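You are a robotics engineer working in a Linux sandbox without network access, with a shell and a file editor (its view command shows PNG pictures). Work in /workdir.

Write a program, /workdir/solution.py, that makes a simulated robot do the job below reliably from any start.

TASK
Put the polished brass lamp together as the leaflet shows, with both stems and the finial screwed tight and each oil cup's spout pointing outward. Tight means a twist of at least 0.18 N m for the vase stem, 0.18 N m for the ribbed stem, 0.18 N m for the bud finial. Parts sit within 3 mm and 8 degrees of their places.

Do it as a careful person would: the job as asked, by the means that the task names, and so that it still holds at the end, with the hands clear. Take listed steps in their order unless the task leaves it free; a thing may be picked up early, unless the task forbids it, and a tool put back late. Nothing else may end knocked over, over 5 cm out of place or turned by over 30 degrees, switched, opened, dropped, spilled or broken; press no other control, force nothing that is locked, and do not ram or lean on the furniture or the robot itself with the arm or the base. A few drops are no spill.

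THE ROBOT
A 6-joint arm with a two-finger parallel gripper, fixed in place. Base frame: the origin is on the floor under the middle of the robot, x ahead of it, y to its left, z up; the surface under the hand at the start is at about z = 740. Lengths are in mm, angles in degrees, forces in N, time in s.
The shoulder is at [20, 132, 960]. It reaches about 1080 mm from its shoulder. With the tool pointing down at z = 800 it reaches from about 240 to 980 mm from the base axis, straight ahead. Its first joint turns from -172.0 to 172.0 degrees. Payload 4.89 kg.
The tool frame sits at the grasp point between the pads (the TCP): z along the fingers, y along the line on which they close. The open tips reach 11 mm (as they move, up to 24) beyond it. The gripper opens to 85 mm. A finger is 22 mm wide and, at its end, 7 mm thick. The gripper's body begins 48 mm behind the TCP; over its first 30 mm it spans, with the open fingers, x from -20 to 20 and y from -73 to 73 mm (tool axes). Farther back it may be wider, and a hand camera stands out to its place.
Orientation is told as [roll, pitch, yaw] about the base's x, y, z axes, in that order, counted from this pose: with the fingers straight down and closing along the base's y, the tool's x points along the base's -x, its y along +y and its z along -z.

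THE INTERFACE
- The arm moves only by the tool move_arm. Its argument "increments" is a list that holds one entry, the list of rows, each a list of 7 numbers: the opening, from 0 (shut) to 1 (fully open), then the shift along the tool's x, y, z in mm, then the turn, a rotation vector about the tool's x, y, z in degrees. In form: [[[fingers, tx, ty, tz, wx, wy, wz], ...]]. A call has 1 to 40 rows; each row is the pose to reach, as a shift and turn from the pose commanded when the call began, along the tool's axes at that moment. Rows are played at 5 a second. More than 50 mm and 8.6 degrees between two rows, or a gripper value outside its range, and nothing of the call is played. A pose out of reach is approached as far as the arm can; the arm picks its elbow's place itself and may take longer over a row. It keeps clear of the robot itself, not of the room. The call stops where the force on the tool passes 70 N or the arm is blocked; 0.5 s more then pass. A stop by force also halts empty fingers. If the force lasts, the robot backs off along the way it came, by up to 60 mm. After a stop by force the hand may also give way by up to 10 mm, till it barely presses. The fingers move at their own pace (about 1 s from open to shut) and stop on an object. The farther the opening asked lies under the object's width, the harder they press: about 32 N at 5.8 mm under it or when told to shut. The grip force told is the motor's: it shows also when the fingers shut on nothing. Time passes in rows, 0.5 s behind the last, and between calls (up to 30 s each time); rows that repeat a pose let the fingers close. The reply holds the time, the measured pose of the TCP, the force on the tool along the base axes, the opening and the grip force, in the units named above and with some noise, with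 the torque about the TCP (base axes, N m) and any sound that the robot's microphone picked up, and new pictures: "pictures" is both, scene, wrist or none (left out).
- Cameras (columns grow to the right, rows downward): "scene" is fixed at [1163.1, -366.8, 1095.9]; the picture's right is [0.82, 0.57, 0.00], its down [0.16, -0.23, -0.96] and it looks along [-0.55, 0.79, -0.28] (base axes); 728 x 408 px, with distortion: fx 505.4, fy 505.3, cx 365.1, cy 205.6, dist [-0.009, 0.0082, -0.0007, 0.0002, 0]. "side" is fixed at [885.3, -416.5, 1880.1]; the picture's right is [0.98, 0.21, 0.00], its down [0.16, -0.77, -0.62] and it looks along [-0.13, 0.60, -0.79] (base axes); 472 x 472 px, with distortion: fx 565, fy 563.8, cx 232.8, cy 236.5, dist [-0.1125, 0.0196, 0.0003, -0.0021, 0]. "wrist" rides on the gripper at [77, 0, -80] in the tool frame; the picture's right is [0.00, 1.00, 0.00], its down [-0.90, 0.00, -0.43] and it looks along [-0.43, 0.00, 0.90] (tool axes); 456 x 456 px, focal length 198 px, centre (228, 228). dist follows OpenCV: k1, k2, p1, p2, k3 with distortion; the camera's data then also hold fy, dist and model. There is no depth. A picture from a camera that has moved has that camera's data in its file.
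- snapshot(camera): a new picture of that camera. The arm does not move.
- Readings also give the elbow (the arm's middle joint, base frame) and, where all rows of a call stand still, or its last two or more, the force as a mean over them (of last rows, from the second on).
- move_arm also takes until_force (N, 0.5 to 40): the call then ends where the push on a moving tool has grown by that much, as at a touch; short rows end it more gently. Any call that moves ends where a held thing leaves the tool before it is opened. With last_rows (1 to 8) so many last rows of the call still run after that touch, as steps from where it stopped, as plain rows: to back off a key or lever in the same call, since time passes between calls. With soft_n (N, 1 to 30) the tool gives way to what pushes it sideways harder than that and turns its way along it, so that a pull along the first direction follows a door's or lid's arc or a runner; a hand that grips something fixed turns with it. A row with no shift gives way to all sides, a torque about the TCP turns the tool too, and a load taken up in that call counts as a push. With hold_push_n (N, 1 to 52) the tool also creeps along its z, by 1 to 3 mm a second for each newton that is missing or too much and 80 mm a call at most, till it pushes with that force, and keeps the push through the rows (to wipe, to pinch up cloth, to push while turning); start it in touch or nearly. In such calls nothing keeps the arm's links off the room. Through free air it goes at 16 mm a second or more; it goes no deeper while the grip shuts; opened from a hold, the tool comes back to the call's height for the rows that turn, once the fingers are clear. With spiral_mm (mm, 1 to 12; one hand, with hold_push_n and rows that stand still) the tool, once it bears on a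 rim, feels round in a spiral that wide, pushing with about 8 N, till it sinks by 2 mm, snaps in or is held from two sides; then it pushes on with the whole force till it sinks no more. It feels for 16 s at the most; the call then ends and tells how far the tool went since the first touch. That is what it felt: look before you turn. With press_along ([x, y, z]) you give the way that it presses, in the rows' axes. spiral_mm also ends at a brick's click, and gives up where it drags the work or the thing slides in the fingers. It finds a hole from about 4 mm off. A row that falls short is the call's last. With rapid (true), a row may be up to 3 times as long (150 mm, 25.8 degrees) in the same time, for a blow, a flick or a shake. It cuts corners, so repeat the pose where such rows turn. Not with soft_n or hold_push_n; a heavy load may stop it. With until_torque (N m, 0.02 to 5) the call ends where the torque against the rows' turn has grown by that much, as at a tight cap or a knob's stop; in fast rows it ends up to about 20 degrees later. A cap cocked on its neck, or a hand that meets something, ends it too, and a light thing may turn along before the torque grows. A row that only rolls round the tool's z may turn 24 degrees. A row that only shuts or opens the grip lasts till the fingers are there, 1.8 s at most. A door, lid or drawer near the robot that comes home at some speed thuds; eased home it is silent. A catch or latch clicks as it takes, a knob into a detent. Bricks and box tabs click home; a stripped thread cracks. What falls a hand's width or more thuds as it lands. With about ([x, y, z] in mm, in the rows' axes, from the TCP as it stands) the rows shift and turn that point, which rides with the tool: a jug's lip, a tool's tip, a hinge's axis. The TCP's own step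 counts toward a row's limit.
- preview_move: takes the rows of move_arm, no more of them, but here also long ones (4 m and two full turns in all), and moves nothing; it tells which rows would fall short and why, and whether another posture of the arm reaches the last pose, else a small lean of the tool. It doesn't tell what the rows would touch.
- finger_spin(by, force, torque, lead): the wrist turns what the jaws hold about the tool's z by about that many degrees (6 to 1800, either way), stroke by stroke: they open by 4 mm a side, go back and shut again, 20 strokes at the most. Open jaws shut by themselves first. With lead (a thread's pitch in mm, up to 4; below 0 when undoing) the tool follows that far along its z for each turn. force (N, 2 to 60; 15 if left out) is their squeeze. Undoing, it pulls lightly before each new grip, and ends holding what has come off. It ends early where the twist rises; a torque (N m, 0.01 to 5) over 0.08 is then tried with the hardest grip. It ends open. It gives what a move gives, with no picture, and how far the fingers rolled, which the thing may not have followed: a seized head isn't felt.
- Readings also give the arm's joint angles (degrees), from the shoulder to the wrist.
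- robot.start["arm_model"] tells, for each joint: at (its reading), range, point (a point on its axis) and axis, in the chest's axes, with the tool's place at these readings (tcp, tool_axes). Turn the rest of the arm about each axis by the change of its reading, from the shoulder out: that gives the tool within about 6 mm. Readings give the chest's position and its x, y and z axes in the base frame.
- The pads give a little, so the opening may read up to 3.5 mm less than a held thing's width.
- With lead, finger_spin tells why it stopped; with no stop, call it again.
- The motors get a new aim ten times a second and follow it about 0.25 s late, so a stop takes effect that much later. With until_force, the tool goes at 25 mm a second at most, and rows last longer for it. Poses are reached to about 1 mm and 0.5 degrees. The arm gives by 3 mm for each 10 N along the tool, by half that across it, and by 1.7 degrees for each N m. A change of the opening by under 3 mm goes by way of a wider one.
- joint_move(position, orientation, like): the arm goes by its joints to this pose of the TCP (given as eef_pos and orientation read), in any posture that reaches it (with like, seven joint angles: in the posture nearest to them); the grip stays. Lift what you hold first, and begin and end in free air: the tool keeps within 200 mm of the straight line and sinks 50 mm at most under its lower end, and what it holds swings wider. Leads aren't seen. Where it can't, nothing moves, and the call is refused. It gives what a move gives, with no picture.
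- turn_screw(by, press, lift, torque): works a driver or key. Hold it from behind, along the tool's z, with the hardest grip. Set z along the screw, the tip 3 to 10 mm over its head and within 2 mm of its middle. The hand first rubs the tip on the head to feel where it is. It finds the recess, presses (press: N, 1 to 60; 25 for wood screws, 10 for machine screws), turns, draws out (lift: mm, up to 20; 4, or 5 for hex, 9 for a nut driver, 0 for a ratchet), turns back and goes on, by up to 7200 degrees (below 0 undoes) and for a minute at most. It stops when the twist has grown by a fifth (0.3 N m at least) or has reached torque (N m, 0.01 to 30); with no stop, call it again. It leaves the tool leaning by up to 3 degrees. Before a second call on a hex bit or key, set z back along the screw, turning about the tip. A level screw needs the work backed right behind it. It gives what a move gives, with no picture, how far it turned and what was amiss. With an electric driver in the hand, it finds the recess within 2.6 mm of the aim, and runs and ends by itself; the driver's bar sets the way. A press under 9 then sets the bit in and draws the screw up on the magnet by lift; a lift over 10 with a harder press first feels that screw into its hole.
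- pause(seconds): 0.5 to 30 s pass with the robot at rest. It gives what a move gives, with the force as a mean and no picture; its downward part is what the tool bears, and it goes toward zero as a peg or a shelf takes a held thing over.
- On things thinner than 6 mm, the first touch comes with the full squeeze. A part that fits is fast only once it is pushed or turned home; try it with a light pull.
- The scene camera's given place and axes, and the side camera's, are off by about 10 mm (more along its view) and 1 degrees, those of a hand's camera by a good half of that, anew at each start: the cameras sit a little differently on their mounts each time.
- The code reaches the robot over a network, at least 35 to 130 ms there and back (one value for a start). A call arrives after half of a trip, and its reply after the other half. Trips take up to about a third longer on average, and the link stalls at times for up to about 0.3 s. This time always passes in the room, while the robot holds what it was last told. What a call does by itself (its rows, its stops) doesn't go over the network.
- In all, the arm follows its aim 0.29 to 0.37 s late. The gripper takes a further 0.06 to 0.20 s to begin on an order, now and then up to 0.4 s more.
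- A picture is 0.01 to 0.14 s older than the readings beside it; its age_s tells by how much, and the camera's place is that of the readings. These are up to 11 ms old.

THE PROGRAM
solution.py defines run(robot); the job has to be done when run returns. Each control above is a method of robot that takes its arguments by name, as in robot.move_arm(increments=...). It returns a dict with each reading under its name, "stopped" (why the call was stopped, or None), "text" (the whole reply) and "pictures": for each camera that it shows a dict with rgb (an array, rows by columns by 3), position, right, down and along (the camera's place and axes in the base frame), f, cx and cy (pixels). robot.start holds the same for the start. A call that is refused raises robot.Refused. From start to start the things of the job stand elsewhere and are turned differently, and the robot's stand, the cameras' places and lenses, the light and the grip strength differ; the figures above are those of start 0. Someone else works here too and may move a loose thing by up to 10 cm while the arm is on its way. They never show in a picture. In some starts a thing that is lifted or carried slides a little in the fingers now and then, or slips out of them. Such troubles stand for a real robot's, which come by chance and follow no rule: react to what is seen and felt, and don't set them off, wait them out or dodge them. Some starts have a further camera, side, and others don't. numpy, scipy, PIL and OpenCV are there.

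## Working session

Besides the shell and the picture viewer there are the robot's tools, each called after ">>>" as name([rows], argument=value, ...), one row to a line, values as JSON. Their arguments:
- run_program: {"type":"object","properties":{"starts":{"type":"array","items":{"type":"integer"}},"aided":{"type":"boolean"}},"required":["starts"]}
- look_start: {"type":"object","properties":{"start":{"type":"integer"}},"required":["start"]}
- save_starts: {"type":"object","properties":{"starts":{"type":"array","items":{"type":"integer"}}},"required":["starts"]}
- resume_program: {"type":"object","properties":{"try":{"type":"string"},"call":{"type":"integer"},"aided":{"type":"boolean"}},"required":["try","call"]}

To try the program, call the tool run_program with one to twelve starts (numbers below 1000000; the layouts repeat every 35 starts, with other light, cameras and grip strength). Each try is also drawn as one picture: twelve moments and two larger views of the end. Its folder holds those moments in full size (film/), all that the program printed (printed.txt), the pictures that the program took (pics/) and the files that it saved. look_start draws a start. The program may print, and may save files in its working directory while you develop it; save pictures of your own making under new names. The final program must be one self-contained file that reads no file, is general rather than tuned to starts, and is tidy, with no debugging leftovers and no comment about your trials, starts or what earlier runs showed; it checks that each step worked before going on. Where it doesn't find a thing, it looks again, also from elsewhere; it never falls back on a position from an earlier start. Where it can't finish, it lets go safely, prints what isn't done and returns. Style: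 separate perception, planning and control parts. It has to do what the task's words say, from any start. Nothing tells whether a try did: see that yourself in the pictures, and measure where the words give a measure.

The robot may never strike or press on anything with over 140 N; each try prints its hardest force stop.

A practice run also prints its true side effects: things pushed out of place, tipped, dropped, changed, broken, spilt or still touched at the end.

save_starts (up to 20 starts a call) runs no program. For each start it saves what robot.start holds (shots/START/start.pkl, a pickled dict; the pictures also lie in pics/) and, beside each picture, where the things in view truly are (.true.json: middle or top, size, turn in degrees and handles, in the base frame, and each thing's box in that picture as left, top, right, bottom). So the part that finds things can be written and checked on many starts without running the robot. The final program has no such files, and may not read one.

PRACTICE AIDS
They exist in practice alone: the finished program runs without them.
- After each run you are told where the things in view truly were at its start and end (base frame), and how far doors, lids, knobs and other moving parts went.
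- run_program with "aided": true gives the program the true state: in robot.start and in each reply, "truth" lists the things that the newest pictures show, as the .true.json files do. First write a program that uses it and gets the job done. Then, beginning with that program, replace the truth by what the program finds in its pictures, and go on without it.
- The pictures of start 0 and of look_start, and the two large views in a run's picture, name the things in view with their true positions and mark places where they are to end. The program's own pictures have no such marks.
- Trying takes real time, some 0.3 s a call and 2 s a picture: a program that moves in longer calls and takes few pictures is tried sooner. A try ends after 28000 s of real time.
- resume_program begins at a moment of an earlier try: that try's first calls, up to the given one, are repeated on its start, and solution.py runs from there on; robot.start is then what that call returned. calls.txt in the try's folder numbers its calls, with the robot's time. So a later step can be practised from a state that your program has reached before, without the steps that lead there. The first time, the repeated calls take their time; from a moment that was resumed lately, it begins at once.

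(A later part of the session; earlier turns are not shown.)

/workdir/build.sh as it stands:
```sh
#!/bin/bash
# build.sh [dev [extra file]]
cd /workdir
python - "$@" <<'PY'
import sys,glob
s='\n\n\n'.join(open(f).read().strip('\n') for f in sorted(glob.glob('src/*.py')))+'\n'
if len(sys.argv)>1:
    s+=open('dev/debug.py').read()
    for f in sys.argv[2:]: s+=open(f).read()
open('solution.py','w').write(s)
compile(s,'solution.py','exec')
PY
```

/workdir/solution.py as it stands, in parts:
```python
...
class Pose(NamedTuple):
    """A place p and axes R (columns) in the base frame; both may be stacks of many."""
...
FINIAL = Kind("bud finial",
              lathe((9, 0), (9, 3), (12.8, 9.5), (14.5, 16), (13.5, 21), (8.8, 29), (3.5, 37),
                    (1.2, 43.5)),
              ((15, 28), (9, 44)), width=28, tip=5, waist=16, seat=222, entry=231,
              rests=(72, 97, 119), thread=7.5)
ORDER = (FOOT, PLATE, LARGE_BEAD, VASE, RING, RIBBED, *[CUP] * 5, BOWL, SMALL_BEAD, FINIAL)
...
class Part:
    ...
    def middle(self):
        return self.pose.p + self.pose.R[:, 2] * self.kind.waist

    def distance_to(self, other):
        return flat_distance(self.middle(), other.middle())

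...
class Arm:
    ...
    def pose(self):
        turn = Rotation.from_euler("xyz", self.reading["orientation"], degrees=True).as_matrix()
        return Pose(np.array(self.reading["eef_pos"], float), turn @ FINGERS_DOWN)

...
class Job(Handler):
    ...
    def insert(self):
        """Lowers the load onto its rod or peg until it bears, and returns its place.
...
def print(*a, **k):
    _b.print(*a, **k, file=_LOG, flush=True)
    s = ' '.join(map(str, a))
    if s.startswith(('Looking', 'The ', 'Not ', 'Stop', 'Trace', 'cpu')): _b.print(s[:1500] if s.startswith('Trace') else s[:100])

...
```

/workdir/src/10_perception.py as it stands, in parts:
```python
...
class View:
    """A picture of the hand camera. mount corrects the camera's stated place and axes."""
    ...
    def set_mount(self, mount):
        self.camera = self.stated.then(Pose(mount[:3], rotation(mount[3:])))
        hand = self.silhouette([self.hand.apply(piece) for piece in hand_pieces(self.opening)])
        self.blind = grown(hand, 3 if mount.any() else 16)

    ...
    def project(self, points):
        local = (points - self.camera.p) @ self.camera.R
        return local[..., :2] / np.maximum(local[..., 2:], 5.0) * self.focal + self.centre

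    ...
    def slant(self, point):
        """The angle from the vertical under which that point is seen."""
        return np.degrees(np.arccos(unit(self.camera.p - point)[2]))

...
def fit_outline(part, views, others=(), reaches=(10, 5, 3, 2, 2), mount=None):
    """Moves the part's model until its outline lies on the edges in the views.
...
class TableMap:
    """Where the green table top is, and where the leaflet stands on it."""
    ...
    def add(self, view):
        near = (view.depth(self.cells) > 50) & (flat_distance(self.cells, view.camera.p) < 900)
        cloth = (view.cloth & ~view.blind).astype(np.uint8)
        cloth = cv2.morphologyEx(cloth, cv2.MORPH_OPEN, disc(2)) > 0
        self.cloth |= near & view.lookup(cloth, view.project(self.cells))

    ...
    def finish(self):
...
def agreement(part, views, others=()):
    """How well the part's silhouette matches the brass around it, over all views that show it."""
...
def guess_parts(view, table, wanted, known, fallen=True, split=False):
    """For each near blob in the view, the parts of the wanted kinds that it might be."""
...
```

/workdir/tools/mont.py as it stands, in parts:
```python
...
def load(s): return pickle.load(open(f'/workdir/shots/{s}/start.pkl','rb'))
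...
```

>>> run_program(starts=[231,226,208,212,237], aided=true)

```text
start 231: the program ran to its end; ended at 1178 s after 388 calls; force stops 0; side effects: none; picture: runs/050_start231/film.png
truly, at the start (base frame, mm): lamp foot middle [589.0, 593.0, 779.0], turned 129.0 degrees; drip plate middle [192.0, 523.0, 751.0], turned -45.0 degrees; large bead middle [200.0, 721.0, 747.0], turned 92.0 degrees; five-armed ring middle [444.0, 751.0, 751.0], turned -53.0 degrees; oil cup middle [786.0, 394.0, 754.0], turned 156.0 degrees; oil cup middle [481.0, 485.0, 754.0], turned -22.0 degrees; oil cup middle [653.0, 452.0, 754.0], turned -139.0 degrees; oil cup middle [379.0, 496.0, 754.0], turned 36.0 degrees; oil cup middle [508.0, 373.0, 754.0], turned 43.0 degrees; lipped bowl middle [727.0, 272.0, 752.0], turned -166.0 degrees; small bead middle [894.0, 211.0, 746.0], turned 29.0 degrees; vase stem middle [367.0, 888.0, 781.0], turned 10.0 degrees; ribbed stem middle [274.0, 836.0, 785.0], turned -102.0 degrees; bud finial middle [679.0, 128.0, 761.0], turned -29.0 degrees
truly, at the end (base frame, mm): lamp foot middle [589.0, 593.0, 779.0], turned 129.0 degrees; drip plate middle [588.0, 594.0, 783.0], turned -59.0 degrees; large bead middle [590.0, 594.0, 801.0], turned 62.0 degrees; five-armed ring middle [585.0, 590.0, 870.0], turned -51.0 degrees; oil cup middle [608.0, 662.0, 879.0], turned 165.0 degrees; oil cup middle [614.0, 528.0, 879.0], turned 21.0 degrees; oil cup middle [535.0, 550.0, 879.0], turned -51.0 degrees; oil cup middle [659.0, 597.0, 879.0], turned 93.0 degrees; oil cup middle [530.0, 632.0, 879.0], turned -122.0 degrees; lipped bowl middle [589.0, 594.0, 938.0], turned -122.0 degrees; small bead middle [590.0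, 593.0, 956.0], turned 59.0 degrees; vase stem middle [589.0, 593.0, 850.0], turned -41.0 degrees; ribbed stem middle [589.0, 593.0, 926.0], turned -157.0 degrees; bud finial middle [589.0, 593.0, 983.0], turned -25.0 degrees
Looking TEST mode ('new', 4)
Looking again: the drip plate is not under the hand
Looking TEST vase stem
Looking TEST held back True
The vase stem is screwed down to 0.50 N m.
Looking TEST ribbed stem
Looking TEST held back True
The ribbed stem is screwed down to 0.50 N m.
Looking TEST bud finial
Looking TEST held back True
The bud finial is screwed down to 0.50 N m.
The lamp is together.
cpu 29 sim 1177.5 setbacks 0

start 226: the program ran to its end; ended at 1066 s after 329 calls; force stops 0; side effects: none; picture: runs/050_start226/film.png
truly, at the start (base frame, mm): lamp foot middle [524.0, 574.0, 779.0], turned 2.0 degrees; drip plate middle [246.0, 551.0, 751.0], turned 151.0 degrees; large bead middle [75.0, 670.0, 747.0], turned 8.0 degrees; five-armed ring middle [361.0, 771.0, 751.0], turned 47.0 degrees; oil cup middle [466.0, 280.0, 754.0], turned 173.0 degrees; oil cup middle [574.0, 365.0, 754.0], turned 173.0 degrees; oil cup middle [595.0, 258.0, 754.0], turned 105.0 degrees; oil cup middle [470.0, 168.0, 754.0], turned 62.0 degrees; oil cup middle [747.0, 449.0, 754.0], turned -177.0 degrees; lipped bowl middle [361.0, 429.0, 752.0], turned 93.0 degrees; small bead middle [727.0, 240.0, 746.0], turned 104.0 degrees; vase stem middle [90.0, 757.0, 781.0], turned 37.0 degrees; ribbed stem middle [273.0, 865.0, 785.0], turned 154.0 degrees; bud finial middle [879.0, 255.0, 761.0], turned 34.0 degrees
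truly, at the end (base frame, mm): lamp foot middle [524.0, 574.0, 779.0], turned 1.0 degrees; drip plate middle [525.0, 575.0, 783.0], turned 131.0 degrees; large bead middle [525.0, 575.0, 801.0], turned -32.0 degrees; five-armed ring middle [527.0, 570.0, 870.0], turned 22.0 degrees; oil cup middle [540.0, 644.0, 879.0], turned 166.0 degrees; oil cup middle [471.0, 529.0, 879.0], turned -50.0 degrees; oil cup middle [551.0, 510.0, 879.0], turned 22.0 degrees; oil cup middle [594.0, 580.0, 879.0], turned 94.0 degrees; oil cup middle [464.0, 612.0, 879.0], turned -122.0 degrees; lipped bowl middle [525.0, 574.0, 938.0], turned 98.0 degrees; small bead middle [523.0, 575.0, 956.0], turned 133.0 degrees; vase stem middle [524.0, 574.0, 850.0], turned -28.0 degrees; ribbed stem middle [524.0, 574.0, 926.0], turned 100.0 degrees; bud finial middle [524.0, 574.0, 983.0], turned 32.0 degrees
Looking TEST mode ('new', 2)
Looking TEST vase stem
Looking TEST held back True
The vase stem is screwed down to 0.50 N m.
Looking TEST ribbed stem
Looking TEST held back True
The ribbed stem is screwed down to 0.50 N m.
Looking TEST bud finial
Looking TEST held back True
The bud finial is screwed down to 0.50 N m.
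The lamp is together.
cpu 23 sim 1066.4 setbacks 0

start 208: the program ran to its end; ended at 1240 s after 427 calls; force stops 0; side effects: none; picture: runs/050_start208/film.png
truly, at the start (base frame, mm): lamp foot middle [594.0, 587.0, 779.0], turned -25.0 degrees; drip plate middle [259.0, 356.0, 751.0], turned 55.0 degrees; large bead middle [155.0, 611.0, 747.0], turned -130.0 degrees; five-armed ring middle [418.0, 762.0, 751.0], turned 125.0 degrees; oil cup middle [805.0, 258.0, 754.0], turned 21.0 degrees; oil cup middle [480.0, 496.0, 754.0], turned 121.0 degrees; oil cup middle [623.0, 188.0, 754.0], turned 148.0 degrees; oil cup middle [745.0, 137.0, 754.0], turned -34.0 degrees; oil cup middle [527.0, 398.0, 754.0], turned 135.0 degrees; lipped bowl middle [720.0, 464.0, 752.0], turned 12.0 degrees; small bead middle [909.0, 424.0, 746.0], turned -162.0 degrees; vase stem middle [251.0, 683.0, 781.0], turned 165.0 degrees; ribbed stem middle [267.0, 781.0, 785.0], turned -66.0 degrees; bud finial middle [732.0, 335.0, 761.0], turned 140.0 degrees
truly, at the end (base frame, mm): lamp foot middle [594.0, 587.0, 779.0], turned -26.0 degrees; drip plate middle [594.0, 586.0, 783.0], turned 55.0 degrees; large bead middle [594.0, 586.0, 801.0], turned -160.0 degrees; five-armed ring middle [600.0, 586.0, 870.0], turned 88.0 degrees; oil cup middle [664.0, 584.0, 879.0], turned 88.0 degrees; oil cup middle [535.0, 548.0, 879.0], turned -55.0 degrees; oil cup middle [617.0, 653.0, 879.0], turned 160.0 degrees; oil cup middle [613.0, 519.0, 879.0], turned 16.0 degrees; oil cup middle [539.0, 630.0, 879.0], turned -128.0 degrees; lipped bowl middle [594.0, 587.0, 938.0], turned 19.0 degrees; small bead middle [595.0, 587.0, 956.0], turned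 -144.0 degrees; vase stem middle [594.0, 587.0, 850.0], turned 114.0 degrees; ribbed stem middle [594.0, 587.0, 926.0], turned -120.0 degrees; bud finial middle [594.0, 587.0, 983.0], turned 129.0 degrees
Looking TEST mode ('new', 4)
Looking TEST vase stem
Looking TEST held back True
The vase stem is screwed down to 0.50 N m.
Looking TEST ribbed stem
Looking TEST held back True
The ribbed stem is screwed down to 0.50 N m.
Looking again: the oil cup is not under the hand
Looking TEST bud finial
Looking TEST held back True
The bud finial is screwed down to 0.38 N m.
The lamp is together.
cpu 27 sim 1239.7 setbacks 0

start 212: the program ran to its end; ended at 1210 s after 402 calls; force stops 0; side effects: none; picture: runs/050_start212/film.png
truly, at the start (base frame, mm): lamp foot middle [752.0, 535.0, 779.0], turned -107.0 degrees; drip plate middle [425.0, 460.0, 751.0], turned 95.0 degrees; large bead middle [319.0, 709.0, 747.0], turned -94.0 degrees; five-armed ring middle [549.0, 629.0, 751.0], turned 46.0 degrees; oil cup middle [886.0, 210.0, 754.0], turned -100.0 degrees; oil cup middle [1014.0, 276.0, 754.0], turned 160.0 degrees; oil cup middle [791.0, 257.0, 754.0], turned -91.0 degrees; oil cup middle [663.0, 338.0, 754.0], turned 13.0 degrees; oil cup middle [967.0, 351.0, 754.0], turned 66.0 degrees; lipped bowl middle [844.0, 391.0, 752.0], turned -54.0 degrees; small bead middle [676.0, 419.0, 746.0], turned -136.0 degrees; vase stem middle [534.0, 803.0, 781.0], turned 148.0 degrees; ribbed stem middle [412.0, 829.0, 785.0], turned -7.0 degrees; bud finial middle [776.0, 115.0, 761.0], turned -168.0 degrees
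truly, at the end (base frame, mm): lamp foot middle [719.0, 508.0, 779.0], turned -107.0 degrees; drip plate middle [720.0, 509.0, 783.0], turned 84.0 degrees; large bead middle [719.0, 509.0, 801.0], turned -124.0 degrees; five-armed ring middle [720.0, 502.0, 870.0], turned 10.0 degrees; oil cup middle [668.0, 557.0, 879.0], turned -134.0 degrees; oil cup middle [749.0, 572.0, 879.0], turned 154.0 degrees; oil cup middle [657.0, 475.0, 879.0], turned -62.0 degrees; oil cup middle [731.0, 439.0, 879.0], turned 9.0 degrees; oil cup middle [788.0, 499.0, 879.0], turned 82.0 degrees; lipped bowl middle [719.0, 509.0, 938.0], turned -58.0 degrees; small bead middle [719.0, 508.0, 956.0], turned -133.0 degrees; vase stem middle [719.0, 508.0, 850.0], turned 98.0 degrees; ribbed stem middle [719.0, 508.0, 926.0], turned -66.0 degrees; bud finial middle [719.0, 508.0, 983.0], turned -171.0 degrees
Looking TEST mode ('new', 15)
Looking TEST vase stem
Looking TEST held back True
The vase stem is screwed down to 0.50 N m.
Looking TEST ribbed stem
Looking TEST held back True
The ribbed stem is screwed down to 0.50 N m.
Looking TEST bud finial
Looking TEST held back True
The bud finial is screwed down to 0.50 N m.
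The lamp is together.
cpu 27 sim 1210.0 setbacks 0

start 237: the program ran to its end; ended at 2506 s after 836 calls; force stops 0; side effects: none; picture: runs/050_start237/film.png
truly, at the start (base frame, mm): lamp foot middle [605.0, 500.0, 779.0], turned 43.0 degrees; drip plate middle [331.0, 454.0, 751.0], turned 132.0 degrees; large bead middle [229.0, 838.0, 747.0], turned 127.0 degrees; five-armed ring middle [490.0, 680.0, 751.0], turned 82.0 degrees; oil cup middle [681.0, 403.0, 754.0], turned -40.0 degrees; oil cup middle [470.0, 275.0, 754.0], turned 49.0 degrees; oil cup middle [847.0, 183.0, 754.0], turned -30.0 degrees; oil cup middle [470.0, 397.0, 754.0], turned -86.0 degrees; oil cup middle [602.0, 171.0, 754.0], turned -171.0 degrees; lipped bowl middle [807.0, 372.0, 752.0], turned -92.0 degrees; small bead middle [932.0, 156.0, 746.0], turned -125.0 degrees; vase stem middle [428.0, 889.0, 781.0], turned 91.0 degrees; ribbed stem middle [694.0, 637.0, 785.0], turned 94.0 degrees; bud finial middle [888.0, 452.0, 761.0], turned -140.0 degrees
truly, at the end (base frame, mm): lamp foot middle [596.0, 494.0, 779.0], turned 20.0 degrees; drip plate middle [596.0, 493.0, 783.0], turned 99.0 degrees; large bead middle [596.0, 494.0, 801.0], turned 64.0 degrees; five-armed ring middle [602.0, 494.0, 870.0], turned 87.0 degrees; oil cup middle [536.0, 456.0, 879.0], turned -56.0 degrees; oil cup middle [666.0, 491.0, 879.0], turned 88.0 degrees; oil cup middle [614.0, 426.0, 879.0], turned 16.0 degrees; oil cup middle [541.0, 539.0, 879.0], turned -130.0 degrees; oil cup middle [620.0, 560.0, 879.0], turned 160.0 degrees; lipped bowl middle [595.0, 494.0, 938.0], turned -53.0 degrees; small bead middle [595.0, 493.0, 956.0], turned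 -98.0 degrees; vase stem middle [596.0, 494.0, 850.0], turned 50.0 degrees; ribbed stem middle [596.0, 494.0, 926.0], turned 64.0 degrees; bud finial middle [596.0, 494.0, 983.0], turned -86.0 degrees
Looking TEST mode ('new', 0)
Looking again: the part has slipped in the fingers, or out of them
Looking TEST vase stem
Looking TEST held back False
Looking again: the vase stem did not come to its seat
The vase stem is screwed down to 0.41 N m.
Looking TEST ribbed stem
Looking TEST held back False
Looking again: the ribbed stem did not come to its seat
The ribbed stem is screwed down to 0.39 N m.
Looking again: the part has slipped in the fingers, or out of them
Looking again: the fingers did not close properly on the bud finial
Looking again: the fingers did not close properly on the bud finial
Looking TEST held back False
Looking again: the bud finial did not come to its seat
Looking again: the fingers did not close properly on the bud finial
Looking TEST bud finial
Looking TEST held back False
Looking again: the bud finial did not come to its seat
Looking TEST held back False
Looking again: the bud finial did not come to its seat
The bud finial is screwed down to 0.31 N m.
The lamp is together.
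cpu 43 sim 2505.6 setbacks 0
```

```bash
cd /workdir && ./build.sh && cmp solution.py tmp/solution_051.py && echo plain; n=$(grep -n "ribbed stem is screwed" runs/050_start237/log.txt | cut -d: -f1); tail -n +$n runs/050_start237/log.txt | grep -v "oil cup\|  ring " | cut -c1-215 | tail -120; for s in 231 226 208 212; do grep "is_held_back" runs/050_start$s/log.txt | sed 's/.*F \(\[[^]]*\]\).*/\1/' | awk -F, '{printf "%s ", $3}'; echo; done
```

```text
plain
The ribbed stem is screwed down to 0.39 N m.
[1192.9]   lamp True support 0.91/292 fit [ 1.52 -0.93  0.  ] -1.3 err [-1.5  1.   0. ]
[1212.3]   grip w 43.6/44 F 20.2 tilt 0>0 gap 43.5 roll 0 hover support 1.00/166 [0.64 0.08 0.  ]
[1231.9]   inserted [ 0.12 -0.08  0.  ] err [1.23 0.77 0.  ] yaw -0.4
[1257.2]   grip w 43.7/44 F 20.6 tilt 0>0 gap 6.7 roll 26 hover support 1.00/170 [ 0.31 -0.03  0.  ]
[1271.1]   inserted [ 0.63 -0.01 -0.1 ] err [ 0.72 -0.64 -0.1 ] yaw -5.7
[1294.4]   grip w 43.6/44 F 20.8 tilt 0>0 gap 7.0 roll 68 hover support 1.00/91 [0.69 0.49 0.  ]
[1325.8]   grip w 43.5/44 F 21.0 tilt 0>0 gap 36.0 roll -56 hover support 1.00/167 [0.19 0.4  0.  ]
[1342.2]   inserted [-0.34  0.39 -0.5 ] err [-0.11  0.55 -0.5 ] yaw -0.3
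[1371.6]   grip w 43.6/44 F 20.5 tilt 0>0 gap 43.5 roll 85 hover support 1.00/171 [ 0.09 -0.62  0.  ]
[1398.3]   inserted [-0.24 -0.45 -0.1 ] err [-0.46 -0.24 -0.1 ] yaw -0.4
[1426.3]   grip w 43.5/44 F 20.5 tilt 0>0 gap 43.5 roll -120 hover support 0.87/167 [-0.51  0.89  0.  ]
[1441.7]   inserted [ 0.13 -0.11 -0.1 ] err [ 0.83 -0.21 -0.1 ] yaw -0.4
[1455.1] located lipped bowl [807.66 372.34 740.  ] support 0.56/316 err [0.66 0.34 0.  ] yaw 0.2
[1465.5]   grip w 20.9/22 F 21.1 tilt 0>0 gap 37.1 roll -3 hover support 1.00/241 [-0.36 -0.09  0.  ]
      [1469.4] move_arm [741.7, 410.3, 908.5] w 0.0 F [0.4, 0.7, -2.6] stopped in row 7: the held thing left the tool
Looking again: the part has slipped in the fingers, or out of them
[1497.4]   lamp True support 0.88/589 fit [ 1.48 -0.22  0.  ] 0.1 err [-1.5  1.   0. ]
[1506.0]   lamp True support 0.74/555 fit [ 0.59 -0.05  0.  ] 0.2 err [-1.5  1.   0. ]
[1507.6] survey done, 106 pictures, leaflet [764.01 648.47 740.  ] 44
     lipped bowl [799.58 377.64 740.  ] err [ 0.58 -0.36  0.  ] yaw -0.1
[1511.3] located lipped bowl [799.72 377.76 740.  ] support 0.59/319 err [ 0.72 -0.24  0.  ] yaw -0.3
[1525.0]   grip w 20.9/22 F 20.9 tilt 0>0 gap 37.1 roll -2 hover support 1.00/241 [-0.23  0.09  0.  ]
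[1550.7]   inserted [ 0.85 -0.32  7.7 ] err [ 0.35  0.68 -0.3 ] yaw -0.4
[1559.4]   lipped bowl turned 1.4 nominal err [-0.5  1.   0. ] yaw -1.4
[1565.0] located small bead [932.89 155.45 740.  ] support 1.00/360 err [ 0.89 -0.55  0.  ]
[1583.5]   grip w 31.7/31 F 20.6 tilt 0>0 gap 30.4 roll 1 hover support 0.94/212 [0.33 0.28 0.  ]
      [1607.4] move_arm [596.1, 494.3, 974.7] w 31.7 F [-0.7, -0.3, 1.1] the tool went since the first touch: [1.5, -0.8, -21.8] | stopped in row 14: it sank and bears again, or is held from two sides
[1607.4]   inserted [ 1.92 -0.52 -0.7 ] err [ 1.42  0.48 -0.7 ]
[1614.9]   lamp True support 0.77/561 fit [-0.11 -0.31  0.  ] 0.1 err [-1.5  1.   0. ]
[1622.4] located bud finial [863.4  256.38 762.71] support 0.89/345 err [ 1.7   0.58 -0.25] tilt 120 true 119
[1624.4] located bud finial [858.9  269.99 740.  ] support 0.71/251 err [ 2.9  -4.01 10.  ] tilt 0 true 119
Looking again: the fingers did not close properly on the bud finial
[1673.7]   lamp True support 0.83/318 fit [ 2.12 -1.17  0.  ] 0.3 err [-1.5  1.   0. ]
[1678.8]   lamp True support 0.75/558 fit [0.19 0.02 0.  ] 0.1 err [-1.5  1.   0. ]
[1680.4] survey done, 125 pictures, leaflet [764.01 648.47 740.  ] 44
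[1684.0] located bud finial [859.33 270.75 740.  ] support 0.73/232 err [ 2.33 -5.25 10.  ] tilt 0 true 119
Looking again: the fingers did not close properly on the bud finial
[1730.3]   lamp True support 0.79/447 fit [ 0.11 -0.46  0.  ] -0.1 err [-1.5  1.   0. ]
[1735.2]   lamp True support 0.80/474 fit [ 1.05 -1.06  0.  ] 0.1 err [-1.5  1.   0. ]
[1737.3] survey done, 136 pictures, leaflet [764.01 648.47 740.  ] 44
[1740.8] located bud finial [859.56 270.83 740.  ] support 0.72/226 err [ 2.56 -4.17 10.  ] tilt 0 true 119
[1752.1]   grip w 29.8/28 F 20.3 tilt 0>0 gap 33.4 roll 20 hover support 0.64/162 [ 0.56 -0.33  0.  ]
      [1784.5] move_arm [593.4, 495.0, 1000.6] w 29.7 F [0.4, 1.2, 5.8] the tool went since the first touch: [-1.0, -0.4, -0.3]
Looking TEST held back False
Looking again: the bud finial did not come to its seat
[1805.2]   set down [399.26 524.97 740.  ] err [ 3.26 -1.03 10.  ] tilt 0 true 119
[1834.0]   lamp True support 0.83/391 fit [ 1.79 -0.09  0.  ] 0.2 err [-1.5  1.   0. ]
[1838.8]   lamp True support 0.72/464 fit [0.03 0.29 0.  ] -0.0 err [-1.5  1.   0. ]
[1843.0] survey done, 148 pictures, leaflet [764.01 648.47 740.  ] 44
     bud finial [399.26 524.97 740.  ] err [ 3.26 -1.03 10.  ] tilt 0 true 119
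[1846.1] located bud finial [400.85 523.43 740.  ] support 0.77/227 err [ 4.85 -2.57 10.  ] tilt 0 true 119
Looking again: the fingers did not close properly on the bud finial
[1896.7]   lamp True support 0.83/469 fit [ 0.82 -0.87  0.  ] -0.3 err [-1.5  1.   0. ]
[1905.9]   lamp True support 0.79/517 fit [0.36 0.09 0.  ] 0.2 err [-1.5  1.   0. ]
[1907.9] survey done, 161 pictures, leaflet [764.01 648.47 740.  ] 44
     bud finial [412.6  515.07 762.63] err [ 0.52  0.37 -0.29] tilt 120 true 119
[1917.4] located bud finial [413.03 514.46 761.52] support 0.93/321 err [ 0.66  0.31 -0.4 ] tilt 117 true 119
[1930.3]   grip w 28.4/28 F 20.6 tilt -40>65 gap 27.9 roll 94 hover support 0.95/146 [ 1.2  -0.24  0.59]
[1945.4]   set down [400.53 526.06 740.  ] err [-0.47  4.06  0.  ]
[1950.6] located bud finial [402.2  521.58 740.  ] support 0.99/228 err [ 1.2  -0.42  0.  ]
[1963.2]   grip w 28.5/28 F 20.8 tilt 0>0 gap 33.4 roll 14 hover support 0.94/173 [-1.03 -0.2   0.  ]
      [1984.6] move_arm [597.8, 494.5, 997.7] w 27.8 F [0.0, -0.7, -0.4] the tool went since the first touch: [2.8, -1.4, -1.6] | stopped in row 7: it sank and bears again, or is held from two sides
Looking TEST bud finial
   IN [1986.0] insert/is_held_back [596.7, 495.5, 1000.4] F [-0.8, -0.1, -1.3] w 27.8 fin ([595.0, 495.0, 993.0], 0) foot ([596.0, 494.0, 779.0], 0) 
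   IN [1987.4] insert/is_held_back [598.1, 495.4, 1003.5] F [0.3, 0.3, -1.2] w 27.8 fin ([596.0, 495.0, 997.0], 0) foot ([596.0, 494.0, 779.0], 0) 
   IN [1988.8] insert/is_held_back [597.8, 494.2, 1005.8] F [-0.3, 0.2, -1.4] w 27.8 fin ([596.0, 494.0, 999.0], 0) foot ([596.0, 494.0, 779.0], 0) 
   IN [1990.2] insert/is_held_back [598.1, 495.5, 1009.7] F [0.4, 0.0, -0.8] w 27.8 fin ([596.0, 495.0, 1003.0], 0) foot ([596.0, 494.0, 779.0], 0) 
Looking TEST held back False
Looking again: the bud finial did not come to its seat
   IN [1991.7] recover/grip [598.1, 495.5, 1009.7] F [0.1, 0.1, -0.7] w 27.8 fin ([596.0, 495.0, 1003.0], 0) foot ([596.0, 494.0, 779.0], 0) 
   IN [1993.1] recover/withdraw [597.8, 494.5, 1013.6] F [0.8, 0.4, -0.7] w 27.8 fin ([596.0, 494.0, 1007.0], 0) foot ([596.0, 494.0, 779.0], 0) 
   IN [1997.8] recover/set_down [750.2, 375.5, 789.2] F [0.4, 1.1, -2.0] w 27.8 fin ([748.0, 375.0, 782.0], 0) foot ([596.0, 494.0, 779.0], 0) 
   IN [2001.8] recover/set_down/feel [750.1, 375.4, 768.5] F [0.5, 0.4, -0.6] w 27.8 fin ([748.0, 375.0, 762.0], 0) foot ([596.0, 494.0, 779.0], 0) stopped in row 15: the force on the tool changed by as much 
   IN [2003.6] recover/set_down/grip [750.1, 375.4, 768.5] F [0.3, 0.7, 0.2] w 41.1 fin ([748.0, 375.0, 761.0], 0) foot ([596.0, 494.0, 779.0], 0) 
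   IN [2005.6] recover/set_down/withdraw [750.6, 374.3, 820.4] F [0.5, 0.0, -0.4] w 41.1 fin ([748.0, 375.0, 761.0], 0) foot ([596.0, 494.0, 779.0], 0) 
[2005.6]   set down [749.94 375.41 740.  ] err [1.94 0.41 0.  ]
   IN [2007.7] recover/withdraw [748.5, 374.0, 868.9] F [0.0, -0.5, 0.9] w 41.1 fin ([748.0, 375.0, 761.0], 0) foot ([596.0, 494.0, 779.0], 0) 
[2034.7]   lamp True support 0.74/499 fit [0.75 0.17 0.  ] 0.2 err [-1.5  1.   0. ]
[2040.9]   lamp True support 0.82/537 fit [1.   0.11 0.  ] -0.4 err [-1.5  1.   0. ]
[2043.0] survey done, 175 pictures, leaflet [764.01 648.47 740.  ] 44
     bud finial [749.94 375.41 740.  ] err [1.94 0.41 0.  ]
[2046.1] located bud finial [748.79 374.6  740.  ] support 1.00/204 err [ 0.79 -0.4   0.  ]
[2059.6]   grip w 28.1/28 F 20.9 tilt 0>0 gap 33.4 roll -1 hover support 0.95/170 [-0.07 -0.14  0.  ]
Looking TEST held back False
Looking again: the bud finial did not come to its seat
[2095.8]   set down [751.32 375.11 740.  ] err [3.32 0.11 0.  ]
[2121.6]   lamp True support 0.73/490 fit [ 0.48 -0.25  0.  ] -0.2 err [-1.5  1.   0. ]
[2125.7]   lamp True support 0.80/507 fit [-0.19 -0.11  0.  ] -0.1 err [-1.5  1.   0. ]
[2127.7] survey done, 186 pictures, leaflet [764.01 648.47 740.  ] 44
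     bud finial [751.32 375.11 740.  ] err [3.32 0.11 0.  ]
[2130.9] located bud finial [748.67 374.93 740.  ] support 1.00/221 err [ 0.67 -0.07  0.  ]
[2143.1]   grip w 28.7/28 F 20.6 tilt 0>0 gap 33.4 roll -1 hover support 0.92/179 [-0.29  0.01  0.  ]
      [2163.9] move_arm [596.2, 494.0, 997.8] w 28.7 F [-1.7, 0.6, -1.2] the tool went since the first touch: [0.4, -0.2, -1.0] | stopped in row 7: it sank and bears again, or is held from two sides
[2163.9]   inserted [ 1.36 -0.79  6.7 ] err [-0.14  0.21 -0.3 ]
      [2229.6] finger_spin [595.1, 493.5, 994.6] w 44.4 F [-0.3, 0.3, -0.5] fingers rolled: 1050.0 | strokes: 7
      [2293.2] finger_spin [595.2, 493.7, 991.5] w 44.4 F [-0.4, -0.4, 0.8] fingers rolled: 900.0 | strokes: 6
      [2353.5] finger_spin [595.3, 493.7, 990.1] w 42.9 F [0.8, 0.4, 0.4] fingers rolled: 422.0 | strokes: 6
      [2430.4] finger_spin [595.1, 493.9, 987.2] w 43.3 F [0.0, 0.1, 0.1] fingers rolled: 558.0 | strokes: 10 | stopped: it turns too hard, or the strokes slip, at about 0.31 N m
      [2451.3] finger_spin [595.3, 493.3, 990.2] w 43.6 F [-0.1, 0.9, 0.0] fingers rolled: 200.0 | strokes: 2
      [2470.2] finger_spin [595.8, 491.1, 989.9] w 43.3 F [0.8, -0.4, 0.2] fingers rolled: 200.0 | strokes: 2
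The bud finial is screwed down to 0.31 N m.
[2480.5]   lamp True support 0.85/457 fit [0. 0. 0.] 0.0 err [-0.96  0.62  0.  ]
The lamp is together.
cpu 43 sim 2505.6 setbacks 0
 -0.1]  -10.2]  -3.3]  -1.5]  -6.6]  -12.6]  -8.0]  -0.1]  -7.4]  -16.9]  -12.9] 
 -5.7]  -10.4]  -5.4]  -1.6]  -8.0]  -13.7]  -7.7]  -2.2]  -5.3]  -11.2]  -9.2] 
 -1.0]  -6.9]  -12.6]  -7.6]  0.4]  -6.7]  -10.7]  -5.9]  -2.3]  -9.0]  -3.5] 
 -2.4]  -11.8]  -4.9]  -2.1]  -5.8]  -11.0]  -7.2]  0.1]  -8.5]  -4.1] 
```

```bash
cd /workdir && ls -la runs/050_start237 | head; grep -n "^def \|^class " src/10_perception.py | sed -n 1,80p; sed -n '/^def agreement/,/^def fit_mount/p' src/10_perception.py | head -220
```

```text
total 120808
drwxr-xr-x   4 agent agent      4096 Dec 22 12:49 .
drwxr-xr-x 249 agent agent     12288 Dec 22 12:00 ..
-rw-r--r--   1 agent agent     17950 Jan  1  1970 calls.txt
drwxr-xr-x   2 agent agent      4096 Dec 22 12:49 film
-rw-r--r--   1 agent agent   1274925 Jan  1  1970 film.png
-rw-r--r--   1 agent agent     22364 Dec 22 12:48 log.txt
drwxr-xr-x   2 agent agent     20480 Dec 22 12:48 pics
-rw-r--r--   1 agent agent      1042 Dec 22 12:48 printed.txt
-rw-r--r--   1 agent agent    104172 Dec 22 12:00 solution.py
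5:def disc(radius):
9:def grown(mask, radius):
13:def sample(image, pixels):
19:class View:
124:def edge_terms(view, pieces, hidden, pivot, reach):
146:class Fit(NamedTuple):
153:def freedom_of(part):
163:def fit_outline(part, views, others=(), reaches=(10, 5, 3, 2, 2), mount=None):
201:def fit_any_turn(part, views, others, reaches):
210:class TableMap:
272:class Blob(NamedTuple):
280:def centroid(mask):
285:def halves(mask):
294:def find_blobs(view, table, known, margin=5, split=False):
311:def overlap(first, second):
315:def centred_on(part, blob):
326:def attitudes(kind, tilt):
335:def match_blob(kind, blob, tilt=0):
349:def agreement(part, views, others=()):
364:def guess_parts(view, table, wanted, known, fallen=True, split=False):
373:def choose_parts(guesses, views, wanted, known):
387:def fit_mount(place, views):
def agreement(part, views, others=()):
    """How well the part's silhouette matches the brass around it, over all views that show it."""
    scores, weights, middle = [], [], part.middle()
    for view in views:
        if view.depth(middle) < 40 or not view.lookup(~view.blind, view.project(middle), 5):
            continue
        scale = view.scale(middle)
        shape = view.silhouette(part.pieces())
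        window = grown(shape, int(np.clip(8 / scale, 3, 14))) & ~view.blind & ~view.cover(others, 1)
        if (shape & window).sum() > 0.4 * shape.sum():
            scores.append(overlap(shape & window, (view.brass > 0.5) & window))
            weights.append(1 / scale)
    return np.average(scores, weights=weights) if scores else 0.0


def guess_parts(view, table, wanted, known, fallen=True, split=False):
    """For each near blob in the view, the parts of the wanted kinds that it might be."""
    guesses = [match_blob(kind, blob, tilt) for blob in find_blobs(view, table, known, split=split)
               if view.scale(blob.place) < 1.8 for kind in dict.fromkeys(wanted)
               for tilt in (0, *(kind.rests if fallen else ()))]
    return [Part(part.kind, fit_outline(part, [view], known, reaches=(4, 2, 2)).pose)
            for part in guesses if part is not None]


def choose_parts(guesses, views, wanted, known):
    """The guesses that agree best with the views, no more of a kind than are wanted."""
    parts, wanted = [], list(wanted)
    scores = [agreement(part, views, known) - 0.03 * part.tipped for part in guesses]
    for k in np.argsort(scores)[::-1]:
        part = guesses[k]
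        apart = all(part.distance_to(other) > 0.6 * (part.kind.radius + other.kind.radius)
                    for other in parts)
        if scores[k] > 0.6 and apart and part.kind in wanted:
            wanted.remove(part.kind)
            parts.append(part)
    return parts


def fit_mount(place, views):
```

```bash
cd /workdir && ls -la runs/050_start237/views.pkl; ls dev tools; sed -n 19,60p src/10_perception.py; cat > tmp/replay_fin.py <<'EOF'
import pickle, sys, numpy as np, cv2
sys.path.insert(0,'/workdir')
from solution import *
V=pickle.load(open('runs/050_start237/views.pkl','rb'))
KINDS={k.name:k for k in ORDER}
table=TableMap()
def mk(v): return View(v['picture'],Pose(*v['hand']),v['width'],v['mount'])
for v in V[:20]:
    if 'sweep' in v['stage']:
        w=mk(v); w.set_mount(V[-1]['mount']); table.add(w)
table.finish()
ims=[]
for i,v in enumerate(V):
    if 1615<v['t']<1920 and 'locate' in v['stage']:
        w=mk(v); parts=[Part(KINDS[n],Pose(*p)) for n,p in v['parts']]
        part=next(p for p in parts if p.kind is FINIAL); others=[p for p in parts if p is not part]
        g=[part,*guess_parts(w,table,[FINIAL],others)]
        print(i,v['t'],'slant',round(w.slant(part.middle())),[(round(p.pose.tilt),round(float(agreement(p,[w],others)),2), round(fit_outline(p,[w],others).support,2)) for p in g if p.distance_to(part)<40])
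        px=w.project(part.middle()).astype(int).ravel()
        ims.append(cv2.resize(np.pad(v['picture']['rgb'],((70,70),(70,70),(0,0)))[px[1]:px[1]+140,px[0]:px[0]+140],(280,280)))
cv2.imwrite('tmp/fin.png',np.hstack(ims[:6])[...,::-1])
EOF
python tmp/replay_fin.py
```

```text
-rw-r--r-- 1 agent agent 122227079 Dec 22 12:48 runs/050_start237/views.pkl
dev:
base.py
cal1.py
debug.py
ex1.py
ex2.py
ex3.py
ex4.py
ex5.py
fit2.py
lib.py
mk_worlds.py
mock.py
shapefit.py
t_crown.py
t_kin.py
unw.py
vis.py
x_caught.py
x_drop.py
x_faults.py
x_insert.py
x_over.py
x_probe.py
x_pull.py
x_quiet.py
x_slide.py
x_survey.py
x_tight.py
x_tip.py
x_trace.py
x_twist.py

tools:
ed.py
endcheck.py
ends.py
log.sh
mont.py
class View:
    """A picture of the hand camera. mount corrects the camera's stated place and axes."""

    def __init__(self, picture, hand, opening, mount):
        self.hand, self.opening = hand, opening
        left, _, right = np.linalg.svd(np.array([picture[k] for k in ("right", "down", "along")]).T)
        self.stated = Pose(np.array(picture["position"], float), left @ right)
        self.focal = picture["f"]
        self.centre = np.array([picture["cx"], picture["cy"]]) - 0.5
        self.image = picture["rgb"].astype(np.float32)
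        self.size = np.array(self.image.shape[1::-1])
        red, green, blue = np.moveaxis(cv2.GaussianBlur(self.image, (0, 0), 0.6), -1, 0)
        self.yellow = (red + green - 2 * blue) / (red + green + 2 * blue + 16)
        self.golden = np.clip((self.yellow - 0.12) / 0.3, 0, 1)
        self.brass = np.maximum(self.golden, np.clip((red - 190) / 40, 0, 1))
        self.cloth = ((green - red) / (green + red + 20) > 0.06) & (self.yellow < 0.12)
        self.set_mount(mount)

    def set_mount(self, mount):
        self.camera = self.stated.then(Pose(mount[:3], rotation(mount[3:])))
        hand = self.silhouette([self.hand.apply(piece) for piece in hand_pieces(self.opening)])
        self.blind = grown(hand, 3 if mount.any() else 16)

    def allow_for(self, leaflet):
        """Paper can be as bright as a glint on brass, so against it only the hue counts."""
        self.brass = np.where(self.silhouette([leaflet.corners(10)]), self.golden, self.brass)

    def depth(self, points):
        return (points - self.camera.p) @ self.camera.R[:, 2]

    def project(self, points):
        local = (points - self.camera.p) @ self.camera.R
        return local[..., :2] / np.maximum(local[..., 2:], 5.0) * self.focal + self.centre

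    def on_level(self, pixels, z):
        """Where the rays through these pixels meet the level z (far away if they don't)."""
        rays = np.concatenate([(pixels - self.centre) / self.focal,
                               np.ones_like(pixels[..., :1])], -1) @ self.camera.R.T
        return self.camera.p + rays * (z - self.camera.p[2]) / np.minimum(rays[..., 2:], -1e-2)

    def lookup(self, mask, pixels, border=0):
        """The mask's values at these pixels, False outside the picture."""
112 1618.5 slant 2 [(0, 0.85, np.float64(0.68)), (0, 0.85, np.float64(0.71)), (59, 0.85, np.float64(0.9)), (99, 0.86, np.float64(0.82)), (119, 0.89, np.float64(0.85))]
113 1622.4 slant 32 [(0, 0.79, np.float64(0.49)), (0, 0.79, np.float64(0.5)), (71, 0.9, np.float64(0.84)), (85, 0.93, np.float64(0.82)), (120, 0.93, np.float64(0.92))]
114 1624.4 slant 4 [(120, 0.88, np.float64(0.9)), (0, 0.86, np.float64(0.71)), (67, 0.8, np.float64(0.78)), (104, 0.84, np.float64(0.89)), (117, 0.88, np.float64(0.9))]
125 1684.0 slant 5 [(0, 0.83, np.float64(0.73)), (0, 0.86, np.float64(0.73)), (62, 0.8, np.float64(0.68)), (109, 0.83, np.float64(0.8)), (134, 0.85, np.float64(0.78))]
136 1740.8 slant 4 [(0, 0.86, np.float64(0.72)), (0, 0.85, np.float64(0.72)), (60, 0.85, np.float64(0.9)), (96, 0.84, np.float64(0.89)), (120, 0.88, np.float64(0.88))]
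148 1846.1 slant 3 [(0, 0.79, np.float64(0.76)), (0, 0.88, np.float64(0.77)), (58, 0.84, np.float64(0.87)), (98, 0.85, np.float64(0.76)), (127, 0.86, np.float64(0.72))]
161 1912.6 slant 5 [(120, 0.92, np.float64(0.92)), (0, 0.84, np.float64(0.65)), (55, 0.85, np.float64(0.92)), (108, 0.89, np.float64(0.94)), (118, 0.92, np.float64(0.92))]
162 1917.4 slant 37 [(120, 0.95, np.float64(0.97)), (0, 0.81, np.float64(0.6)), (81, 0.9, np.float64(0.93)), (99, 0.95, np.float64(0.95)), (118, 0.95, np.float64(0.97))]
```

View /workdir/tmp/fin.png

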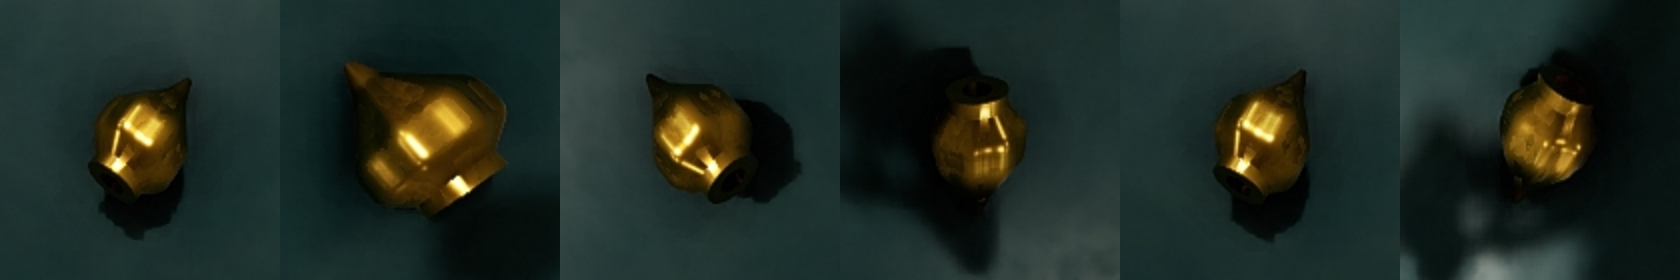

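```bash
cd /workdir && cat dev/x_tip.py; cat dev/x_drop.py | head -50; grep -h "located" runs/04[789]_*/log.txt runs/050_*/log.txt | grep -v "true" | sed 's/.*located \([a-z -]*\) \[.*support \([0-9.]*\).*/\1:\2/' | python -c "
import sys,collections,numpy as np
d=collections.defaultdict(list)
for l in sys.stdin:
    k,v=l.strip().rsplit(':',1); d[k].append(float(v))
for k,v in d.items(): print(k,len(v),np.percentile(v,[0,10,50,100]))"
```

```text
def _settle(job, limit=12):
    step = job.recover
    for n in range(limit):
        try:
            step()
            if not job.surveyed: step = job.survey; continue
            T = [p for p in job.loose if p.tipped]
            if not T: return print('=== settled'); 
            step = lambda: job.bring_in(T[0])
        except Setback as s:
            print('Looking again:', s); job.setbacks += 1; step = job.recover
    print('=== NOT settled')
def _experiment(robot):
    job = Job(robot); arm = job.arm; _S['trace'] = True
    job.survey(); job.next_step()
    for kind, tilt, h in _PLAN:
        job.setbacks = 1
        try:
            part = min((p for p in job.loose if p.kind is kind and plan_upright_grasp(job.room(p), p, arm.pose)), key=lambda p: flat_distance(p.pose.p, SHOULDER), default=None)
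            if part is None: print('no', kind.name); continue
            print('=====', kind.name, tilt, h)
            job.locate(part); g = plan_upright_grasp(job.room(part), part, arm.pose); job.pick(part, g)
            p = arm.pose.raised(h + 20); R = leaning(np.array(float(tilt)), p.yaw)
            if not reachable(Pose(p.p, R)): R = leaning(np.array(-min(float(tilt), 45.)), p.yaw)
            job.travel(p); arm.move(Pose(p.p, R)); job.load = None; arm.grip(70.); arm.play(np.zeros((8, 6)))
        except Setback as s: print('setback', s)
        print('   lies', [(t['centre'], t['tilt']) for t in arm.reading['truth'] if t['name'] == kind.name and (t['tilt'] > 3 or kind is not CUP)])
        _settle(job)
        for p in job.loose:
            if p.kind is kind: print('   now', _err(p))
_PLAN = [(CUP, 50, 5), (VASE, 50, 5), (FINIAL, 50, 5), (RIBBED, 50, 5), (CUP, 80, 60), (SMALL_BEAD, 85, 25), (LARGE_BEAD, 85, 25), (FINIAL, 80, 50)]
def _dev_setup():
    global _run
    _run = _experiment
def _all_truth(job):
    r = job.arm.robot.snapshot(camera='scene'); _S['truth'] = r['truth']; return r['truth']
def _experiment(robot):
    job = Job(robot); arm = job.arm
    job.table.leaflet = Leaflet(Pose.upright(np.array([852.5, 627.5]), 46)); job.surveyed = True
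    _all_truth(job)
    rng = np.random.default_rng(1)
    def parts():
        out = []
        for t in arm.reading['truth']:
            if t['name'] in _KINDS:
                c, yaw, tilt = _truth_part(t); p = Part(_KINDS[t['name']], Pose.upright(c, yaw)); p.tilt = tilt; out.append(p)
        return out
    arm.grip(60)
    for n in range(45):
        job.loose = parts()
        ok = [(p, g) for p in job.loose if p.tilt < 4 and p.kind is not FOOT and p.pose.p[2] > 700
              for g in [plan_upright_grasp(job.room(p), p, arm.pose)] if g and flat_distance(p.pose.p, SHOULDER) < 830]
        kinds = list({p.kind.name for p, g in ok}); kinds.sort(); name = kinds[rng.integers(len(kinds))]
        part, grasp = [x for x in ok if x[0].kind.name == name][0]
        try:
            arm.grip(part.kind.width + JAW_ROOM); job.travel(grasp.pose.raised(grasp.lift)); arm.feel(grasp.pose, 4, 4); arm.trim(grasp.pose, .8); arm.grip(0.)
            if abs(arm.width - part.kind.width) > 4: print(n, name, 'missed', arm.width); arm.grip(85); job.rise(); continue
            held = arm.pose.inverse().then(part.pose); job.load = Part(part.kind, Pose(held.p * [1, 0, 1], held.R)); job.loose.remove(part)
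            H = (110, 170, 240)[n % 3]; t0 = arm.reading['t']; p0 = arm.pose; line = []
            d = unit((SHOULDER - p0.p) * [1, 1, 0] if flat_distance(p0.p, SHOULDER) > 640 else (p0.p - SHOULDER) * [1, 1, 0]) * 140
            path = [(UP * 10, 5), (UP * 30, 20), (UP * 70, 20), (UP * H, 30), (UP * H + d / 2, 30), (UP * H + d, 30), None, (UP * H + d / 2, 30), (UP * H, 30), (UP * 70, 30), (UP * 8, 20)]
            def note():
                T = [t for t in arm.reading['truth'] if t['name'] == name]
                t = min(T, key=lambda t: np.linalg.norm(np.array(t['centre']) - job.held().middle()))
                return t, f"{arm.reading['t']-t0:.0f}s:{job.held().pose.p[2]-t['foot_top_z'][0]:.0f}" + (f"/{t['tilt']}" if t['tilt'] > 1 else '')
            try:
                for w in path:
                    if w is None: arm.play(np.zeros((15, 6)))
                    else: arm.move(Pose(p0.p + w[0], p0.R), step=w[1])
                    line.append(note()[1])
                    if arm.width < 3: raise Setback('empty')
                arm.feel(p0.raised(-1), 3, 2)
                print(n, name, H, ' '.join(line))
            except Setback as s:
                arm.play(np.zeros((8, 6))); t, _ = note()
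                print(n, name, H, ' '.join(line), 'DROP at', arm.pose.p - p0.p, 'landed', np.array(t['centre'][:2]) - job.held().pose.p[:2], t['centre'][2], 'tilt', t['tilt'])
            job.release(); job.loose = parts(); arm.move(arm.pose.raised(max(0, 870 - arm.pose.p[2])))
        except Setback as s:
            print(n, name, 'setback', s); job.load = None; arm.grip(85); job.rise()
def _dev_setup():
    global _run, _extra
    _run = _experiment
    Arm.call = Arm.call.__closure__[[c.cell_contents.__name__ if callable(c.cell_contents) else '' for c in Arm.call.__closure__].index('call')].cell_contents
lamp foot 28 [1. 1. 1. 1.]
oil cup 117 [0.7  0.73 0.78 1.  ]
small bead 25 [1. 1. 1. 1.]
drip plate 19 [1. 1. 1. 1.]
large bead 18 [0.96 0.99 1.   1.  ]
vase stem 32 [0.89 1.   1.   1.  ]
five-armed ring 21 [0.82 0.85 0.97 0.99]
ribbed stem 20 [1. 1. 1. 1.]
lipped bowl 19 [0.46 0.47 0.56 0.61]
bud finial 45 [0.62 0.77 0.95 1.  ]
```

```bash
cd /workdir && ls runs/*/views.pkl 2>/dev/null | wc -l; cat > tmp/replay_margin.py <<'EOF'
import pickle, sys, numpy as np, cv2, glob, collections
sys.path.insert(0,'/workdir')
from solution import *
from multiprocessing import Pool
KINDS={k.name:k for k in ORDER}
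def one(f):
    V=pickle.load(open(f,'rb')); out=[]
    table=TableMap()
    def mk(v): return View(v['picture'],Pose(*v['hand']),v['width'],v['mount'])
    for v in V[:20]:
        if 'sweep' in v['stage']:
            w=mk(v); w.set_mount(V[-1]['mount']); table.add(w)
    table.finish()
    for i,v in enumerate(V):
        if 'locate' not in v['stage']: continue
        w=mk(v); parts=[Part(KINDS[n],Pose(*p)) for n,p in v['parts']]
        def off(p):
            d=p.middle()-w.camera.p; return abs(np.linalg.norm(d)-(105+1.1*p.kind.radius+.3*p.kind.height))+0.3*np.linalg.norm(w.project(p.middle())-[228,170])
        part=min(parts,key=off); others=[p for p in parts if p is not part]
        if w.slant(part.middle())>18: continue
        g=[p for p in [part,*guess_parts(w,table,[part.kind],others)] if p.distance_to(part)<40]
        s=[float(agreement(p,[w],others)) for p in g]
        up=max([a for a,p in zip(s,g) if not p.tipped],default=0); ti=max([a for a,p in zip(s,g) if p.tipped],default=0)
        T=min((t for t in v['truth'] if t['name']==part.kind.name),key=lambda t:np.linalg.norm(np.array(t['centre'])-part.middle()))
        out.append((part.kind.name,T['tilt']>15,round(up-ti,2)))
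    return out
if __name__=='__main__':
    d=collections.defaultdict(list)
    for o in Pool(4).map(one,glob.glob('runs/050*/views.pkl')):
        for k,t,m in o: d[k,t].append(m)
    for k in sorted(d): print(k,sorted(d[k]))
EOF
python tmp/replay_margin.py; grep -n "rests" src/00_head.py | head; grep -n "= Kind\|Kind(" src/00_head.py
```

```text
14
('bud finial', False) [0.12, 0.13, 0.13, 0.13, 0.13, 0.14, 0.14, 0.15]
('bud finial', True) [-0.08, -0.04, -0.03, -0.03, 0.01, 0.01]
('drip plate', False) [0.98, 0.98, 0.98, 0.99, 0.99, 0.99]
('five-armed ring', False) [0.81, 0.81, 0.86, 0.86, 0.87]
('lamp foot', False) [0.98, 0.98, 0.98, 0.98, 0.98, 0.99, 0.99]
('large bead', False) [0.93, 0.96, 0.96, 0.96, 0.97]
('lipped bowl', False) [0.94, 0.95, 0.95, 0.96, 0.97, 0.98]
('oil cup', False) [0.14, 0.15, 0.15, 0.16, 0.17, 0.17, 0.18, 0.18, 0.18, 0.18, 0.18, 0.19, 0.19, 0.19, 0.2, 0.2, 0.2, 0.2, 0.2, 0.2, 0.21, 0.21, 0.21, 0.22, 0.22, 0.23, 0.23, 0.23, 0.23, 0.23, 0.24, 0.24]
('ribbed stem', False) [0.92, 0.95, 0.95, 0.95, 0.95, 0.95]
('small bead', False) [0.89, 0.89, 0.9, 0.9, 0.9, 0.91, 0.92]
('vase stem', False) [0.92, 0.94, 0.95, 0.95, 0.95, 0.96, 0.96, 0.96, 0.96]
155:    rests: tuple = ()   # the tilts in which it may come to lie after a fall
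195:                  ((22, 15),), width=43, tip=2, waist=7.5, seat=54, entry=79, rests=(90,))
199:            ((18, 50), (4, 82)), width=36, tip=11.2, waist=12, seat=69, entry=79, rests=(93,),
211:              ((15, 45), (4, 90)), width=29, tip=21, waist=33, seat=141, entry=151, rests=(90,),
217:           rests=(61, 180))
225:                  ((16, 12),), width=31, tip=1.8, waist=6, seat=210, entry=231, rests=(90,))
230:              rests=(72, 97, 119), thread=7.5)
186:FOOT = Kind("lamp foot",
190:PLATE = Kind("drip plate", lathe((40, 0), (75.2, 9.2)) + lathe((15, 0), (15, 21), (14, 22)),
192:LARGE_BEAD = Kind("large bead",
196:VASE = Kind("vase stem",
201:RING = Kind("five-armed ring",
208:RIBBED = Kind("ribbed stem",
213:CUP = Kind("oil cup",
218:BOWL = Kind("lipped bowl",
222:SMALL_BEAD = Kind("small bead",
226:FINIAL = Kind("bud finial",
274:    return Part(Kind("lamp", pieces, steps, FOOT.width, FOOT.tip, FOOT.waist, period=period), base)
```

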